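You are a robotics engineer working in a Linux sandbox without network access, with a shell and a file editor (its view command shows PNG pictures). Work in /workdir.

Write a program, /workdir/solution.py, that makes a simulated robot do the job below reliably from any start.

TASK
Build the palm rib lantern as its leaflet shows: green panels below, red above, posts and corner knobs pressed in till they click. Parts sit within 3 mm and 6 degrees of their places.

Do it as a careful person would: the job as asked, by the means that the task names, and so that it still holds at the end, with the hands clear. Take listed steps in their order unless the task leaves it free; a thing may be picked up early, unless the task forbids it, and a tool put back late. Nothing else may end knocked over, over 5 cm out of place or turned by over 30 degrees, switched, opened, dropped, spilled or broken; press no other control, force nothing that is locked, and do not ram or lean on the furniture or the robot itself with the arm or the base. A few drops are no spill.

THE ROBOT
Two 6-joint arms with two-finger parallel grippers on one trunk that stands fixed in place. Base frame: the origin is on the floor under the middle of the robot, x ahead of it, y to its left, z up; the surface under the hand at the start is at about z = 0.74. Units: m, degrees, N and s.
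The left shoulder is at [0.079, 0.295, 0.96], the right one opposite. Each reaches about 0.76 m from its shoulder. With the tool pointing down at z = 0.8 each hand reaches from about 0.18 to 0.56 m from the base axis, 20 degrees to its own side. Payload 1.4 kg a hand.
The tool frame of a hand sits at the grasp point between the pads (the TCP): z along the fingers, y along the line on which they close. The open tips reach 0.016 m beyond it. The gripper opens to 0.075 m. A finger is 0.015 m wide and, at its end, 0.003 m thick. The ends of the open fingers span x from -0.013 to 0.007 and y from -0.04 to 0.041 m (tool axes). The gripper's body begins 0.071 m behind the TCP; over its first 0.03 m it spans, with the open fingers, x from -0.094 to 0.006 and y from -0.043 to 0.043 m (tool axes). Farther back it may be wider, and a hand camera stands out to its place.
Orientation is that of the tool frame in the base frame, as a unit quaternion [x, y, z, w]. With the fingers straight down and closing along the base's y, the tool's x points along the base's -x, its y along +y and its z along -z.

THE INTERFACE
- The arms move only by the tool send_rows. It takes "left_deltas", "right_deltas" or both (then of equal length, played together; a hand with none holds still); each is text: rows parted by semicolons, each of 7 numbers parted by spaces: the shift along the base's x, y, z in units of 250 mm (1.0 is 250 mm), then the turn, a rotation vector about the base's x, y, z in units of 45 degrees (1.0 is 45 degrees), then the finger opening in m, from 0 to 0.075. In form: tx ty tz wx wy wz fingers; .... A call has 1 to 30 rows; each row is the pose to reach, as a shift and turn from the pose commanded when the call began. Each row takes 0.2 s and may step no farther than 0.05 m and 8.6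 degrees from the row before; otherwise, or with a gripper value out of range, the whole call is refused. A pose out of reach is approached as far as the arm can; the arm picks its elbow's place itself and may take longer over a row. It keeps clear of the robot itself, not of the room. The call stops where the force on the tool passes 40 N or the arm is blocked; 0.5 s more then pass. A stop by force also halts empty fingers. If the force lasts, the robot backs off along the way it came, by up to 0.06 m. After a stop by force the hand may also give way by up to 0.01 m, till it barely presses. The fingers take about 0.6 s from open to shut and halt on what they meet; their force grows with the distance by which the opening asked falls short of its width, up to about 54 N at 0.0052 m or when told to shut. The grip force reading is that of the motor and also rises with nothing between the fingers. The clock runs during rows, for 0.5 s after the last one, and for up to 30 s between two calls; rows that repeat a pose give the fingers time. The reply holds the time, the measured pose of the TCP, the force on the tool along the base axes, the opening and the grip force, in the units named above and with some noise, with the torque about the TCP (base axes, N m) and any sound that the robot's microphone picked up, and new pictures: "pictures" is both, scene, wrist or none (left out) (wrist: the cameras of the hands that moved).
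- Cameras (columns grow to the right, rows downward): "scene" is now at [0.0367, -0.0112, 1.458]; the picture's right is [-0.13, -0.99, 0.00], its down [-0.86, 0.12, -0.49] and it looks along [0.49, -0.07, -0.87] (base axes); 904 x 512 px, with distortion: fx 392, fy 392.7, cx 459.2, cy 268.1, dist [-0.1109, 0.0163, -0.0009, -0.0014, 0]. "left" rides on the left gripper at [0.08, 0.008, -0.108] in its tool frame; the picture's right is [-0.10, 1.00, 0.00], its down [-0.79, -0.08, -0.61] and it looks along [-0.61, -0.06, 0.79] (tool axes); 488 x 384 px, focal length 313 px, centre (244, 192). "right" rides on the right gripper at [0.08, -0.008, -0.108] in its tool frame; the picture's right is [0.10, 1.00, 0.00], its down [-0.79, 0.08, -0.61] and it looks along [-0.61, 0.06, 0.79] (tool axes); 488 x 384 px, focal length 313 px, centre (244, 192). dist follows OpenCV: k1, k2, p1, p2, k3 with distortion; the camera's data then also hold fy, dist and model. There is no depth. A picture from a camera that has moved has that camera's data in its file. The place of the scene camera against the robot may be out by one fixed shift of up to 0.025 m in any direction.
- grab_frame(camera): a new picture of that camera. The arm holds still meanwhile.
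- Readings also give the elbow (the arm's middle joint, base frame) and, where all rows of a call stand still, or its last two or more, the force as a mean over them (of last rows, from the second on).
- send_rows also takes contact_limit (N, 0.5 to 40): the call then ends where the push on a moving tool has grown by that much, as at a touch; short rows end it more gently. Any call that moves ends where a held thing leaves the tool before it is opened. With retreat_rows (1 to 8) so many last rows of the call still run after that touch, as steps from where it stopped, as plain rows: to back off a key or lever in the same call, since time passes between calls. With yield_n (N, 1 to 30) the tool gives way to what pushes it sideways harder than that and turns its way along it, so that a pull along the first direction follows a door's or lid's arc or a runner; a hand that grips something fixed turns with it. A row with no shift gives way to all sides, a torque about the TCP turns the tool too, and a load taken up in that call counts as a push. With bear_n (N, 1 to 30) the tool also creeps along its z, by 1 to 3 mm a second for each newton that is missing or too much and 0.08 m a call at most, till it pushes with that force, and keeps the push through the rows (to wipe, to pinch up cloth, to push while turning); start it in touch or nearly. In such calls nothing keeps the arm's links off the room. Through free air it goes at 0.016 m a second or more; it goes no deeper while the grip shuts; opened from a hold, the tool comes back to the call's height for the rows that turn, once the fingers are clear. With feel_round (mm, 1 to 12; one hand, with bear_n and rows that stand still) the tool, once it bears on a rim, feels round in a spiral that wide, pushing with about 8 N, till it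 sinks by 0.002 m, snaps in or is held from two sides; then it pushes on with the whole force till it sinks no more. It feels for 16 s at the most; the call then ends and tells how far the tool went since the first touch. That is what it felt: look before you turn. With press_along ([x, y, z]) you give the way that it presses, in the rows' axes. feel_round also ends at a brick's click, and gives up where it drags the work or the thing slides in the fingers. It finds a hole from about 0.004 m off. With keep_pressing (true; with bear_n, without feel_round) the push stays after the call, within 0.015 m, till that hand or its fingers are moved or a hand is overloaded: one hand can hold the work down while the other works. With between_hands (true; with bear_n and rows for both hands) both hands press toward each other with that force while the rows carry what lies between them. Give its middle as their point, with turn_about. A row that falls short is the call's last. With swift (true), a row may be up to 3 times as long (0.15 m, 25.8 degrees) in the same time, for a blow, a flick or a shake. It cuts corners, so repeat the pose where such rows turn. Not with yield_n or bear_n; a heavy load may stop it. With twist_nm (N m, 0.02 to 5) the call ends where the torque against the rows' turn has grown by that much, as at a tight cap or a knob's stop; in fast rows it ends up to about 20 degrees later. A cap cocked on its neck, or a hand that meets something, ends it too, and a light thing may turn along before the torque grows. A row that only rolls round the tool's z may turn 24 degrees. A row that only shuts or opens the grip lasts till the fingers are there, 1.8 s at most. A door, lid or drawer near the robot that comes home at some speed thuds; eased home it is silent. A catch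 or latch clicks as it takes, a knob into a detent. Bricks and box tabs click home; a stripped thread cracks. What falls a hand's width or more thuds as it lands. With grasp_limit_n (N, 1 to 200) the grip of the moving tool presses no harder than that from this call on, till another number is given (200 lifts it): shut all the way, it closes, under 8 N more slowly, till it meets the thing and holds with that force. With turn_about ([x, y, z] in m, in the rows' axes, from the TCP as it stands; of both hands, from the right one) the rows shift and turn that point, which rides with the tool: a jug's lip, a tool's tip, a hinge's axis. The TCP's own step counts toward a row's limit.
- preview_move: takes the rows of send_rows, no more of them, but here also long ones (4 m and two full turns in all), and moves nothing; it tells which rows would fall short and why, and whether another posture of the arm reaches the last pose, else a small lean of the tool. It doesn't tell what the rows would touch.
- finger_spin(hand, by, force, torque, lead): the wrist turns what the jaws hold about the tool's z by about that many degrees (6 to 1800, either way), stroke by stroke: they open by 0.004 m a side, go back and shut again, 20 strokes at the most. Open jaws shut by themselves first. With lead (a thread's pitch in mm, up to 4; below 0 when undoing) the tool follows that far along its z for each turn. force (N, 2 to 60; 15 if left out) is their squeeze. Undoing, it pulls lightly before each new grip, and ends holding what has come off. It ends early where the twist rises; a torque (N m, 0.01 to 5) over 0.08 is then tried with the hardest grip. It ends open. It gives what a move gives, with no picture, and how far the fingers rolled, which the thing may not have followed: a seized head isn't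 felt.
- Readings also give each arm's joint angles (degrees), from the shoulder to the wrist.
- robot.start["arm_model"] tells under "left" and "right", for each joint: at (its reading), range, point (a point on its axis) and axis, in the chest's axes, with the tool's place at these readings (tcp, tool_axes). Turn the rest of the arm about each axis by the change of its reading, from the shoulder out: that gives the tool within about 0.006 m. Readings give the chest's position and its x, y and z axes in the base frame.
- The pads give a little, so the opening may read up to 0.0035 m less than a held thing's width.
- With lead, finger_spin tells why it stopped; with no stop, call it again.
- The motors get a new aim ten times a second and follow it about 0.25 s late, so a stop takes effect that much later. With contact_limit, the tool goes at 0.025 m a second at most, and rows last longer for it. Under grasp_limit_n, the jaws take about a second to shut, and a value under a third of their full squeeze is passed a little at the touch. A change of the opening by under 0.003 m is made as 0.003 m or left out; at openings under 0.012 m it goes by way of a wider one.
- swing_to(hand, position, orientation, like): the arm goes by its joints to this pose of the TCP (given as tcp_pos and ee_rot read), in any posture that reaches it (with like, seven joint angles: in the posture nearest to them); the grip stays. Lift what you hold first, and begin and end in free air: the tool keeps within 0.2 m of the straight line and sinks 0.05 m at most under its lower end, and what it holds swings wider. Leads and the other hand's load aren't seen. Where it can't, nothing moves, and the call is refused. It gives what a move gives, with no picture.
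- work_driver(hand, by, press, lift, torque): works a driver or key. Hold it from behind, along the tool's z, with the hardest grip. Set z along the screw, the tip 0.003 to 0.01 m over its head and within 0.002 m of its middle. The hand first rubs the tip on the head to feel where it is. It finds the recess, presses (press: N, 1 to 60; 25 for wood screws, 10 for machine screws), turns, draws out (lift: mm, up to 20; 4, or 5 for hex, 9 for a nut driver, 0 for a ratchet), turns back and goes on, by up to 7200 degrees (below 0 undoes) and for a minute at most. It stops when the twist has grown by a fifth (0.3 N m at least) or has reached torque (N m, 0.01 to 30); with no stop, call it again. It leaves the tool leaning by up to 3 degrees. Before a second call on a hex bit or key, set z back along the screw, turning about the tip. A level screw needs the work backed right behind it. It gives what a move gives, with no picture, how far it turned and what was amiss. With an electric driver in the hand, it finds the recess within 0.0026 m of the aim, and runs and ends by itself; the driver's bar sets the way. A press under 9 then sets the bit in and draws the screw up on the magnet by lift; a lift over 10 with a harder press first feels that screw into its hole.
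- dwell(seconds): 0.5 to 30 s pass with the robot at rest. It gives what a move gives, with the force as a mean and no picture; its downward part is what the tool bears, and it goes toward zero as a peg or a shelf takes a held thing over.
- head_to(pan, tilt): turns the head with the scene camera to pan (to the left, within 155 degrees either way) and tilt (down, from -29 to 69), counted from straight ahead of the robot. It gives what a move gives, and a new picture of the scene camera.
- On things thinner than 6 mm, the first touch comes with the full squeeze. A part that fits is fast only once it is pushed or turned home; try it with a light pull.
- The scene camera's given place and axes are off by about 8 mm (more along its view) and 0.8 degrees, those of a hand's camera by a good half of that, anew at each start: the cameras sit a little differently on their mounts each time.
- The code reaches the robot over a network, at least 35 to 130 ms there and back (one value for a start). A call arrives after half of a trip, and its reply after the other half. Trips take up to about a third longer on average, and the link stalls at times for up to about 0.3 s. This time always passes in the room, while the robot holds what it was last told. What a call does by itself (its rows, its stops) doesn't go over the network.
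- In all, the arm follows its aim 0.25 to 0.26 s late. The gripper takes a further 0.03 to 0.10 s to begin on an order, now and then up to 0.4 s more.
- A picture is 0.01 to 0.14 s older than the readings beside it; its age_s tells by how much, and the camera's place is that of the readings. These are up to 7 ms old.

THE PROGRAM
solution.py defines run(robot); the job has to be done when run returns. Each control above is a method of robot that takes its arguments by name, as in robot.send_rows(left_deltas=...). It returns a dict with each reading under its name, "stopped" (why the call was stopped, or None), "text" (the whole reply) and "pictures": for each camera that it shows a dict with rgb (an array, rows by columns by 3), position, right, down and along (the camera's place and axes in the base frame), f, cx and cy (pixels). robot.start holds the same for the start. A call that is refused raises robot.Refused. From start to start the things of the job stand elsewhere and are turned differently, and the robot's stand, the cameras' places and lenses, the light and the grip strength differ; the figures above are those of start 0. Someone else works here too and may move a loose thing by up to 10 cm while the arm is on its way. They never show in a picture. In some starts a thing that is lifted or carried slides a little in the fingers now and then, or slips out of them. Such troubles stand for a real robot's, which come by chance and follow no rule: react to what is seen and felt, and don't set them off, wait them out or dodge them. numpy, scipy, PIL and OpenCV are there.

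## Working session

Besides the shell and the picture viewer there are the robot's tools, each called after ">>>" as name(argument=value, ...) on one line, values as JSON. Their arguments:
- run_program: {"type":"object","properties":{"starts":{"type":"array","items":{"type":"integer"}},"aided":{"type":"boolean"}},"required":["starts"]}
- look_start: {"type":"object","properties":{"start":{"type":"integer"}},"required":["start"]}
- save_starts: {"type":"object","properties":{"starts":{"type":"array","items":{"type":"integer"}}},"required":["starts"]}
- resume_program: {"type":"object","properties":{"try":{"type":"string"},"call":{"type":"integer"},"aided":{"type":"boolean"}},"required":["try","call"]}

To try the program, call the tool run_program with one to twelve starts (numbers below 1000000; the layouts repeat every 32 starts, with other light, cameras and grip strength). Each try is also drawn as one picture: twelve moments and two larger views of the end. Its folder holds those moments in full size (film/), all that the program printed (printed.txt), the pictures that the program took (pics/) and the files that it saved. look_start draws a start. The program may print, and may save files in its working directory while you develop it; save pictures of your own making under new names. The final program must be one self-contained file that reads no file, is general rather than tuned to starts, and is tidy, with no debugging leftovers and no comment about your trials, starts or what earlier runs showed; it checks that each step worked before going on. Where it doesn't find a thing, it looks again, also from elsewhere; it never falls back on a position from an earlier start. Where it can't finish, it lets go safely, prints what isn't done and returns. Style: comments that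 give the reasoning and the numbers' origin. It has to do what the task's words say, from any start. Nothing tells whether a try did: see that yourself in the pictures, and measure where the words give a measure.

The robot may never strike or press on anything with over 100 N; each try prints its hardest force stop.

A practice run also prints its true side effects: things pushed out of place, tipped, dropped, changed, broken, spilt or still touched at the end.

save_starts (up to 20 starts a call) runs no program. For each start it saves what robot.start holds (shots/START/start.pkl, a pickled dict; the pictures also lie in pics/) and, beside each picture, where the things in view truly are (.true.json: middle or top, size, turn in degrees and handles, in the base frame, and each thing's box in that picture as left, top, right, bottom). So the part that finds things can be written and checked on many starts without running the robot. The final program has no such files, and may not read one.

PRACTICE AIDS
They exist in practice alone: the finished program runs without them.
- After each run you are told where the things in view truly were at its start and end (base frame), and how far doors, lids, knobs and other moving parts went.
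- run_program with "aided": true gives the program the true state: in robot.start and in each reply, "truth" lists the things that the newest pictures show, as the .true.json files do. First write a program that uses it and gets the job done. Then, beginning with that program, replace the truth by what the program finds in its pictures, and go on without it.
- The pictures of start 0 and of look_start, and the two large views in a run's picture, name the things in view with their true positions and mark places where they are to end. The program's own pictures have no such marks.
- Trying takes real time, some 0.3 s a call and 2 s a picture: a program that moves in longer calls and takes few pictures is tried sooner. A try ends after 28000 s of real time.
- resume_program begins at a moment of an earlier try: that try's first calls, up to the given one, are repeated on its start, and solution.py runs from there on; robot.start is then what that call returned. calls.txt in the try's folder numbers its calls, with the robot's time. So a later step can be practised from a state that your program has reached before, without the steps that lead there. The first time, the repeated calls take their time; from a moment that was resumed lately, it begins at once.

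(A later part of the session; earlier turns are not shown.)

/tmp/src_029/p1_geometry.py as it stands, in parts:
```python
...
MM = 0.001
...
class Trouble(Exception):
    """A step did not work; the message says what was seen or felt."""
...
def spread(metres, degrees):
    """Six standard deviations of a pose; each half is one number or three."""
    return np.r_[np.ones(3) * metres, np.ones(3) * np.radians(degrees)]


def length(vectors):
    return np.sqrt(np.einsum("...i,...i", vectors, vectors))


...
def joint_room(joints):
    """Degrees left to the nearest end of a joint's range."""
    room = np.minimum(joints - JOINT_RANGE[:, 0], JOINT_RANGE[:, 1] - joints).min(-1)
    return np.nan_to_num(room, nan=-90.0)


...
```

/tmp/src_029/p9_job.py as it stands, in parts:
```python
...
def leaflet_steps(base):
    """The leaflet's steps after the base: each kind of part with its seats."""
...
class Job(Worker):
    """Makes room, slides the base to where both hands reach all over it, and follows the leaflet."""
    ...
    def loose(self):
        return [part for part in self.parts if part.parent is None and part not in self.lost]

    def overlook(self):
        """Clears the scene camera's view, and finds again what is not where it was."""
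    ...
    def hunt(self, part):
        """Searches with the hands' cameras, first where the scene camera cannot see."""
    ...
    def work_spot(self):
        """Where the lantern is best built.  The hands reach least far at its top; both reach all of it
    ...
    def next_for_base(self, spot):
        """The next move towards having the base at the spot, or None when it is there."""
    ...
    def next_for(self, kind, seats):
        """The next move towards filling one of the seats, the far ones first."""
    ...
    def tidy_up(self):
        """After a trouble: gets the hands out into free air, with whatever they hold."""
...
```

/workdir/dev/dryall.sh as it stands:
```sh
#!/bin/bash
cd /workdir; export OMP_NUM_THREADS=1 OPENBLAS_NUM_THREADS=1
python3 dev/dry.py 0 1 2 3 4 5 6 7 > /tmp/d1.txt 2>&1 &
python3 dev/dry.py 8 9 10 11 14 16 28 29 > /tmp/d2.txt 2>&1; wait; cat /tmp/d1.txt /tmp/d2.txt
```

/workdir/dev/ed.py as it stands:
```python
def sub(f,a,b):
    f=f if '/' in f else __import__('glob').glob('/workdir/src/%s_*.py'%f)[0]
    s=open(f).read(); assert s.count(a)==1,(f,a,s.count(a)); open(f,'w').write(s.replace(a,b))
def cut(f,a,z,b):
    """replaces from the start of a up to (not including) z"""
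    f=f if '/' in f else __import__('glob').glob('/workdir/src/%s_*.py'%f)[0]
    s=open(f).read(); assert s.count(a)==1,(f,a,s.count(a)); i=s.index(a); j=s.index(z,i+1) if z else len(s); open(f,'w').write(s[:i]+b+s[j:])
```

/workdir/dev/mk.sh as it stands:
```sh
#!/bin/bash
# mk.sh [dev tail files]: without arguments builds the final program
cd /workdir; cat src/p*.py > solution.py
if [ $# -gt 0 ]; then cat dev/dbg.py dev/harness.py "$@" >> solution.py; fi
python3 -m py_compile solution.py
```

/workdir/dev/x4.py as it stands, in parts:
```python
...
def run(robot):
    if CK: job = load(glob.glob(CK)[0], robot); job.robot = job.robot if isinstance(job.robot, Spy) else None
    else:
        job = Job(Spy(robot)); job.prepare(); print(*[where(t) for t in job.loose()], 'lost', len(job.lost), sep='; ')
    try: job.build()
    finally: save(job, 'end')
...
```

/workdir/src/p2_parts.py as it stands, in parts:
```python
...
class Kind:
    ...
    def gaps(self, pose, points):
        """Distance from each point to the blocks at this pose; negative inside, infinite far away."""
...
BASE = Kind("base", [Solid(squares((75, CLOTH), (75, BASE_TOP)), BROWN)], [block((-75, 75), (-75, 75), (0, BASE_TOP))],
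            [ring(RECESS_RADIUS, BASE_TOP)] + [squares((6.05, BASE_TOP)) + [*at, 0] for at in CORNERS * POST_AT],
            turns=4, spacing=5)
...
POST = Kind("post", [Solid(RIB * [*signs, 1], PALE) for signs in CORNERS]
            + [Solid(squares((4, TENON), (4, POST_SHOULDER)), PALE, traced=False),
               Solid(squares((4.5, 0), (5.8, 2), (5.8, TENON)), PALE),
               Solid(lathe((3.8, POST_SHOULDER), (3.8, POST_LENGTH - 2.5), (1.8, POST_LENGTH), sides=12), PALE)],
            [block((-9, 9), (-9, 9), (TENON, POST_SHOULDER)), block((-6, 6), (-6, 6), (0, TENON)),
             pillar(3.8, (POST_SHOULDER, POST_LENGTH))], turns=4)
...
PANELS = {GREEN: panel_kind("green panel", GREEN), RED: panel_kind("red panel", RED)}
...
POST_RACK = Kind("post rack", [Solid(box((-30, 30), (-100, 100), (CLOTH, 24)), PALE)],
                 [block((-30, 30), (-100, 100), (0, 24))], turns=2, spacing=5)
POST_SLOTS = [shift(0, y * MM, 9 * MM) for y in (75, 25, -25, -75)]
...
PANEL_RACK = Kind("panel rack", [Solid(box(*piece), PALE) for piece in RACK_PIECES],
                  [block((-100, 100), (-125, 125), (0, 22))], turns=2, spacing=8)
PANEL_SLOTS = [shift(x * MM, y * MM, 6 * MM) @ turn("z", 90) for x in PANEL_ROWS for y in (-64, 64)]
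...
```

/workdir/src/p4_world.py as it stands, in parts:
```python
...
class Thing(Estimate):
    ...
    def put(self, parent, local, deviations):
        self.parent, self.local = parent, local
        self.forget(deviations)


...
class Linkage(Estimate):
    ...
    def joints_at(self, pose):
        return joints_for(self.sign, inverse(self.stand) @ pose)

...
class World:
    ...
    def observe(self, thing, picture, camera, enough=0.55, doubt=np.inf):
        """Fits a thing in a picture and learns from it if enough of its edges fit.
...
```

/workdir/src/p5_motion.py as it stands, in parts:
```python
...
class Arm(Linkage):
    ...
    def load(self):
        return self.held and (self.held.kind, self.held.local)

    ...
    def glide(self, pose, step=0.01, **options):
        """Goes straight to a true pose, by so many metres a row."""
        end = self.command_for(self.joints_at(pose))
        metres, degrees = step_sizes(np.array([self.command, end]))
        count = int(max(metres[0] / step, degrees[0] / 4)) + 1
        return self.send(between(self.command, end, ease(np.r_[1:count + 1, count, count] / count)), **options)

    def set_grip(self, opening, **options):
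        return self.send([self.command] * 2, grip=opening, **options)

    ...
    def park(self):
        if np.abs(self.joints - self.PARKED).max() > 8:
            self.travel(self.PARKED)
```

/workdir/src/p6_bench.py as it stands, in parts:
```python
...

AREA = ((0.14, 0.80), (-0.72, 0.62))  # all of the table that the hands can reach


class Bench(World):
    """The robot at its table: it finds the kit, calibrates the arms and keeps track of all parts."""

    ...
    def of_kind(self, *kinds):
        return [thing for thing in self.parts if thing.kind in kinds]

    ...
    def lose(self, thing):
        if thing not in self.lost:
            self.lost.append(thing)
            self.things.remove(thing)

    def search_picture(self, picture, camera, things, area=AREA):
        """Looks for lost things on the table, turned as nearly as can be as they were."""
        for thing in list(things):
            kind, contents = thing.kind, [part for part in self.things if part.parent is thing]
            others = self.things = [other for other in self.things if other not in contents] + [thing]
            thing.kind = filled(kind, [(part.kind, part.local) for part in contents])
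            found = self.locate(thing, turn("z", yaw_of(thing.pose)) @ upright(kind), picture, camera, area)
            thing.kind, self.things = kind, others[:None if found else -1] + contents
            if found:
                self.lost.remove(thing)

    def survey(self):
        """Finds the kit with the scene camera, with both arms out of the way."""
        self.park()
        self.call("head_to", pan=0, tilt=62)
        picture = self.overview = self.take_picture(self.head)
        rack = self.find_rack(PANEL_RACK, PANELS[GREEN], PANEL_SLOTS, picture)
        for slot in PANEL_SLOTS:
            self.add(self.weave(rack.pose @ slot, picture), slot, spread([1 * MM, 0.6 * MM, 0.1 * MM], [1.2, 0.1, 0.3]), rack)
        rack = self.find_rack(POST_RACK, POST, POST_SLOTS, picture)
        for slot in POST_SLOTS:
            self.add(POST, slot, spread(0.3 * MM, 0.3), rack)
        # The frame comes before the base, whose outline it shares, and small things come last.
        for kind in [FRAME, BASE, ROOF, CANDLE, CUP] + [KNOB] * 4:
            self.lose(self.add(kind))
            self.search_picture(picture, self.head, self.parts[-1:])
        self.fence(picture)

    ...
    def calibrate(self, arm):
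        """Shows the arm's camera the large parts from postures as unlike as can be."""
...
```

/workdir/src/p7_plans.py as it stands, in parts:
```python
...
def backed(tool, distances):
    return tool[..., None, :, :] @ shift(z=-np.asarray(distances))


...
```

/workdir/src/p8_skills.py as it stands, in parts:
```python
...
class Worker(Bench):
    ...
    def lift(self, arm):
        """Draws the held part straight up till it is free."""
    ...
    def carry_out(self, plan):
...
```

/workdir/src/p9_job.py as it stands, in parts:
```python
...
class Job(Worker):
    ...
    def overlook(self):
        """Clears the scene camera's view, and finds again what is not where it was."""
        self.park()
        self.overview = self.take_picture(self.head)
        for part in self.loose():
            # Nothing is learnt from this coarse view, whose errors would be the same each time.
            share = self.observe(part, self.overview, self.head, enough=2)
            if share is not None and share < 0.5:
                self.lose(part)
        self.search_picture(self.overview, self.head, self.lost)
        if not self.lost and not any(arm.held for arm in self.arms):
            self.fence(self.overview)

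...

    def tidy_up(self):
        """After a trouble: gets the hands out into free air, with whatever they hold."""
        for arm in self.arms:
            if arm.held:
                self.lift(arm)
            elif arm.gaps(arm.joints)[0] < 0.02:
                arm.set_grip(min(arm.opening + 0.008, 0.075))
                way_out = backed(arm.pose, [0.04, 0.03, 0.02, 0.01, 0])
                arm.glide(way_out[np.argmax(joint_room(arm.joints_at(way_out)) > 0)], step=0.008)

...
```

```bash
cd /workdir; export OMP_NUM_THREADS=1 OPENBLAS_NUM_THREADS=1; cat > /tmp/e.py <<'E'
exec(open('/workdir/dev/ed.py').read())
cut('p9','''        for part in self.loose():
            # Nothing is learnt''','''        self.search_picture(self.overview''','''        for part in self.loose():
            # Nothing is learnt from this coarse view, whose errors would be the same each time.
            share = self.observe(part, self.overview, self.head, enough=2)
            evidence = self.evidence(part, self.overview, self.head)
            if evidence is not None and evidence < (0.7 if share is not None and share < 0.5 else 0):
                self.lose(part)
''')
sub('p6','''        for thing in list(things):
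            kind, contents''','''        for thing in list(things):
            if self.back_in_rack(thing, picture, camera):
                continue
            kind, contents''')
sub('p6','''    def search_picture(self''','''    def free_slots(self, kind):
        """The racks' empty slots that suit a kind of part, as (rack, pose in it)."""
        holder, slots = (POST_RACK, POST_SLOTS) if kind is POST else (PANEL_RACK, PANEL_SLOTS * (kind in PANELS.values()))
        return [(rack, slot) for rack in self.of_kind(holder) if rack not in self.lost for slot in slots
                if all(length(thing.local[:3, 3] - slot[:3, 3]) > 0.02 for thing in self.things if thing.parent is rack)]

    def back_in_rack(self, part, picture, camera):
        """Whether a lost part shows in a slot of its rack; it is then no longer lost."""
        for rack, slot in self.free_slots(part.kind):
            if (self.evidence(SimpleNamespace(kind=part.kind, pose=rack.pose @ slot), picture, camera) or 0) > 0.25:
                part.put(rack, slot, IN_SLOT[rack.kind])
                self.things.append(part)
                self.lost.remove(part)
                return True
        return False

    def search_picture(self''')
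sub('p6','slot, spread([1 * MM, 0.6 * MM, 0.1 * MM], [1.2, 0.1, 0.3]), rack)','slot, IN_SLOT[PANEL_RACK], rack)')
sub('p6','slot, spread(0.3 * MM, 0.3), rack)','slot, IN_SLOT[POST_RACK], rack)')
sub('p6','''hands can reach

''','''hands can reach
# How far the parts may stand off the middle of their slots.
IN_SLOT = {PANEL_RACK: spread([1 * MM, 0.6 * MM, 0.1 * MM], [1.2, 0.1, 0.3]), POST_RACK: spread(0.3 * MM, 0.3)}

''')
cut('p9','''    def tidy_up(self''',None,'''    def get_clear(self):
        """After a trouble: gets the hands out into free air, with whatever they hold."""
        for arm in self.arms:
            if arm.gaps(arm.joints, load=arm.load())[0] > (0.05 if self.lost else 0.015):
                continue
            if arm.held:
                self.lift(arm)
            else:
                arm.set_grip(min(arm.opening + 0.008, 0.075))
                way_out = backed(arm.pose, [0.04, 0.03, 0.02, 0.01, 0])
                arm.glide(way_out[np.argmax(joint_room(arm.joints_at(way_out)) > 0)], step=0.008)

    def persist(self, kind, next_move):
        """Carries out moves till none is left, looking over the table before each one."""
        failures, troubled = 0, False
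        while True:
            try:
                if troubled:
                    troubled = False
                    self.get_clear()
                self.overlook()
                spare = [part for part in self.of_kind(kind) if part not in self.fitted.values()]
                for part in self.lost[:]:
                    needed = part.kind in (BASE, POST_RACK, PANEL_RACK) or (part in spare and set(spare) <= set(self.lost))
                    if needed and part in self.lost:
                        self.hunt(part)
                plan = next_move()
                if plan is None:
                    return
                self.carry_out(plan)
                if plan.goal.parent is self.base:
                    self.fitted[plan.goal], failures = plan.part, 0
            except (Trouble, self.robot.Refused) as trouble:
                failures, troubled = failures + 1, True
                print(f"Trouble: {trouble}.")
                if failures > 5:
                    raise Trouble(f"no headway with the {kind.name}") from trouble

    def prepare(self):
        self.survey()
        self.base, = self.of_kind(BASE)
        for arm in self.arms[::-1]:
            self.calibrate(arm)
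        self.steps = leaflet_steps(self.base)
        self.spot = self.work_spot()

    def build(self):
        if not self.fitted:
            self.persist(BASE, lambda: self.next_for_base(self.spot))
        for kind, seats in self.steps:
            def next_move():
                free = [seat for seat in seats if seat not in self.fitted]
                return self.next_for(kind, free) if free else None

            if any(seat not in self.fitted for seat in seats):
                self.persist(kind, next_move)
        self.park()


def run(robot):
    job = Job(robot)
    job.prepare()
    job.build()
''')
E
python3 /tmp/e.py; sed -i 's/^    try: job.build()$/    try: job.build(); print("ALL DONE")\n    except Trouble as e: print("GAVE UP", e)/' dev/x4.py; dev/mk.sh dev/x4.py; dev/dryall.sh
```

```text
0 2s rooR:0.2/10>500,-540 basL:0.2/10>340,0 cupL:0.1/10 canL:0.0/10 posR:0.6/20 posR:0.2/15 posR:0.4/15 posR:1.0/20 greL:1.7/25/d8 greL:1.5/20/d8 greL:2.7/25/d8 greL:1.9/25/d8 redL:1.3/25 redL:1.2/20 redL:1.6/25 redL:2.5/20 topR:1.0/5 knoL:0.4/15 knoR:0.1/15 knoL:0.5/5 knoR:2.6/35 rooR:0.3/15
1 2s rooR:0.0/10>480,-560 knoL:0.0/10>300,160 basL:0.3/10>340,0 cupL:2.5/35/d3 canL:0.8/20 posR:0.6/20 posR:0.5/20 posR:0.2/15 posR:0.2/15 greL:1.9/25/d8 greL:1.4/20/d8 greL:2.1/25/d8 greL:2.3/20/d8 redL:1.4/25 redL:0.9/20 redL:1.7/25 redL:2.2/20 topR:1.1/5 knoL:0.2/10 knoR:0.2/15 knoR:1.3/25 knoR:1.7/30 rooR:0.3/15
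2 2s knoR:0.0/10>380,-379 basL:0.4/15>360,0 cupL:0.1/10 canR:0.7/10 posR:1.3/25 posR:0.9/25 posR:1.7/30 posR:3.0/35 greL:2.2/25/d8 greL:1.5/20/d8 greL:3.9/25/d8 greL:2.7/20/d8 redL:1.6/30 redL:1.1/20 redL:2.0/30 redL:2.8/20 topR:1.2/5 knoR:0.4/20 knoR:0.1/15 knoR:6.4/45>440,-299 knoR:0.1/15 rooR:0.5/15
3 4s rooR:0.1/10>540,-319 canL:0.0/10>340,300 knoL:0.0/10>340,380 knoR:0.0/10>320,-359 knoR:4.1/40>340,220 basL:0.2/10>350,0 cupL:1.6/30/d3 canL:0.0/10 posR:1.1/25 posR:1.7/30 posR:2.9/30 posR:4.3/40 greL:1.8/25/d8 greL:1.4/20/d8 greL:3.7/25/d8 greL:2.7/20/d8 redL:1.6/25 redL:0.8/20 redL:1.6/30 redL:2.6/20 topR:1.0/5 knoL:0.1/15 knoR:0.1/15 knoL:0.1/10 knoL:2.8/35 rooR:0.4/15
4 4s rooR:0.0/15>380,-540 knoR:0.0/10>320,-159 knoR:0.0/10>460,-119 knoL:0.0/10>380,220 basL:0.3/15>350,0 cupL:0.1/10 canL:0.0/10 posR:1.1/25 posR:1.7/30 posR:2.6/30 posR:4.0/35 greL:1.8/25/d8 greL:1.4/20/d8 greL:3.7/25/d8 greL:2.8/25/d8 redL:1.6/25 redL:0.8/20 redL:1.6/30 redL:2.6/20 topR:1.0/5 knoL:0.1/15 knoR:0.1/15 knoR:1.2/20 rooR:0.4/15
5 4s rooR:0.0/10>440,-560 basL:0.3/10>340,15 cupL:0.4/10 canR:0.0/10 posR:0.5/15 posR:0.2/15 posR:0.2/15 posR:0.2/15 greL:1.7/25/d8 greL:1.3/20/d8 greL:2.2/25/d8 greL:1.5/20/d8 redR:0.8/30 redL:0.9/20 redL:1.6/25 redL:1.0/20 topR:1.2/5 knoR:0.4/20 knoR:0.1/15 knoR:3.0/35 knoR:8.8/30>260,-299 knoR:0.3/10 rooR:0.4/15
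6 5s rooR:0.2/10>420,-560 canL:0.0/10>300,300 cupR:0.0/10>300,120 basR:0.4/15>320,-45 cupR:0.0/10 canL:0.0/10 posR:0.3/15 posR:0.2/15 posR:0.2/15 posR:0.3/15 greL:1.6/25/d8 greL:1.3/20/d8 greL:4.6/25/d8 greL:2.8/20/d8 redL:1.1/25 redL:1.5/25 redL:3.6/30 redL:1.0/20 topR:0.9/5 knoR:0.1/15 knoL:2.2/25 knoR:3.6/30 rooR:0.3/15
7 2s basR:0.3/10>340,-30 cupL:0.1/10 canR:0.0/10 posR:0.3/15 posR:0.2/15 posR:0.2/15 posR:0.2/15 greL:1.8/25/d8 greL:1.2/20/d8 greL:3.8/25/d8 greL:1.4/20/d8 redR:0.7/25 redL:0.8/20 redL:2.8/30 redL:1.0/20 topR:0.9/5 knoL:0.4/15 knoR:0.4/20 knoR:0.1/10 rooR:0.3/15
8 2s knoL:0.0/10>300,160 basL:0.3/10>350,0 cupL:0.1/10 canR:6.7/40>380,-500 canR:0.0/10 posR:1.1/25 posR:0.9/25 posR:0.9/20 posR:1.9/30 greL:2.1/25/d8 greL:1.3/20/d8 greL:3.5/25/d8 greL:2.9/20/d8 redL:1.6/25 redL:0.9/20 redL:2.8/25 redL:2.6/20 topR:1.0/5 knoL:0.2/10 knoR:0.1/15 knoR:0.1/15 knoR:5.2/45>340,240 knoL:0.1/15 rooR:0.4/15
9 2s rooR:0.1/10>380,-459 basL:0.4/10>310,-15 cupL:0.1/10 canL:0.0/10 posR:0.5/20 posR:0.5/20 posR:0.3/15 posR:0.3/15 greL:1.6/25/d8 greL:1.4/20/d8 greL:2.7/25/d8 greL:2.2/20/d8 redL:1.2/25 redL:1.0/20 redL:2.1/30 redL:1.8/20 topR:0.8/5 knoL:0.2/10 knoR:0.1/10 knoR:0.8/5 rooR:0.2/15
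10 4s rooR:0.1/10>380,-459 knoL:0.0/10>340,220 basL:0.1/10>340,30 cupL:0.1/10 canL:0.2/10 posR:0.6/20 posR:0.5/15 posR:0.2/15 posR:0.2/15 greL:1.5/25/d8 greL:1.4/20/d8 greL:1.8/25/d8 greL:1.1/20/d8 redL:1.4/25 redL:1.0/20 redL:1.0/25 redL:0.7/20 topR:1.4/5 knoL:0.1/10 knoR:1.6/10 knoR:7.8/45>380,-119 knoR:0.1/15 rooR:0.4/15
11 4s rooR:0.1/10>500,-459 basL:0.4/10>340,-30 cupR:0.1/10 canL:0.0/10 posR:0.6/20 posR:0.4/20 posR:0.2/15 posR:0.3/15 greL:2.1/25/d8 greL:1.4/20/d8 greL:3.5/30/d24 greL:2.4/20/d8 redL:1.6/25 redL:1.0/20 redL:2.2/30 redL:2.2/20 topR:0.9/5 knoL:0.3/15 knoR:0.1/10 knoL:0.4/20 knoR:0.4/20 rooR:0.2/15
14 5s knoR:0.0/10>460,-399 cupL:9.2/25>300,500 knoR:0.5/20>540,-419 basL:0.2/10>320,45 cupL:0.1/10 canL:4.2/15 posR:0.5/20 posR:0.3/10 posR:0.1/15 posR:0.1/10 greL:1.7/20/d8 greL:1.3/20/d8 greL:1.6/20/d8 greL:2.6/10/d16 redL:1.3/25 redL:0.9/20 redL:1.2/20 redL:2.3/20 topR:1.3/5 knoL:0.5/20 knoR:0.1/15 knoR:0.1/15 knoR:0.1/10 rooR:2.2/25
16 3s canR:0.0/10>380,-379 knoL:0.0/10>340,380 knoR:0.0/10>480,-79 basL:0.2/10>350,0 cupL:5.6/45>320,-159 cupR:0.0/10 canR:0.0/10 posR:1.1/25 posR:1.0/25 posR:1.7/30 posR:2.5/30 greL:1.9/25/d8 greL:1.6/20/d8 greL:3.5/25/d8 greL:2.9/20/d8 redL:1.5/25 redL:1.1/20 redL:2.0/30 redL:3.1/15 topR:1.0/5 knoL:0.1/15 knoR:0.2/10 knoL:2.6/35 !!no knob can be reached [[766.0, -273.0]] rooL:0.4/15
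28 3s rooR:0.1/10>420,-560 cupL:0.0/10>340,300 knoL:1.5/25>380,200 knoL:0.0/15>300,160 basL:0.2/15>350,15 cupL:0.0/10 canL:0.0/10 posR:1.3/25 posR:1.7/30 posR:2.7/35 posR:4.2/40 greL:1.8/25/d8 greL:1.4/20/d8 greL:3.4/25/d8 greL:2.6/20/d8 redL:1.6/25 redL:0.8/20 redL:1.5/25 redL:2.6/20 topR:1.3/5 knoL:0.1/15 knoR:0.2/15 knoL:0.2/10 knoR:0.4/20 rooR:0.5/15
29 7s basL:0.3/10>360,45 cupL:0.6/20/d3 canL:1.2/5 posR:1.3/25 posR:0.3/10 posR:0.2/15 posR:0.2/10 greL:2.0/25/d8 greL:1.0/20/d8 greL:2.0/20/d8 greL:1.5/20/d8 redL:1.5/25 redL:1.1/15 redL:1.0/25 redL:1.1/20 topR:1.8/10 knoL:0.3/15 knoR:0.4/20 knoL:0.7/10 knoL:4.3/5 rooR:5.3/20>320,-159 rooL:0.8/20
```

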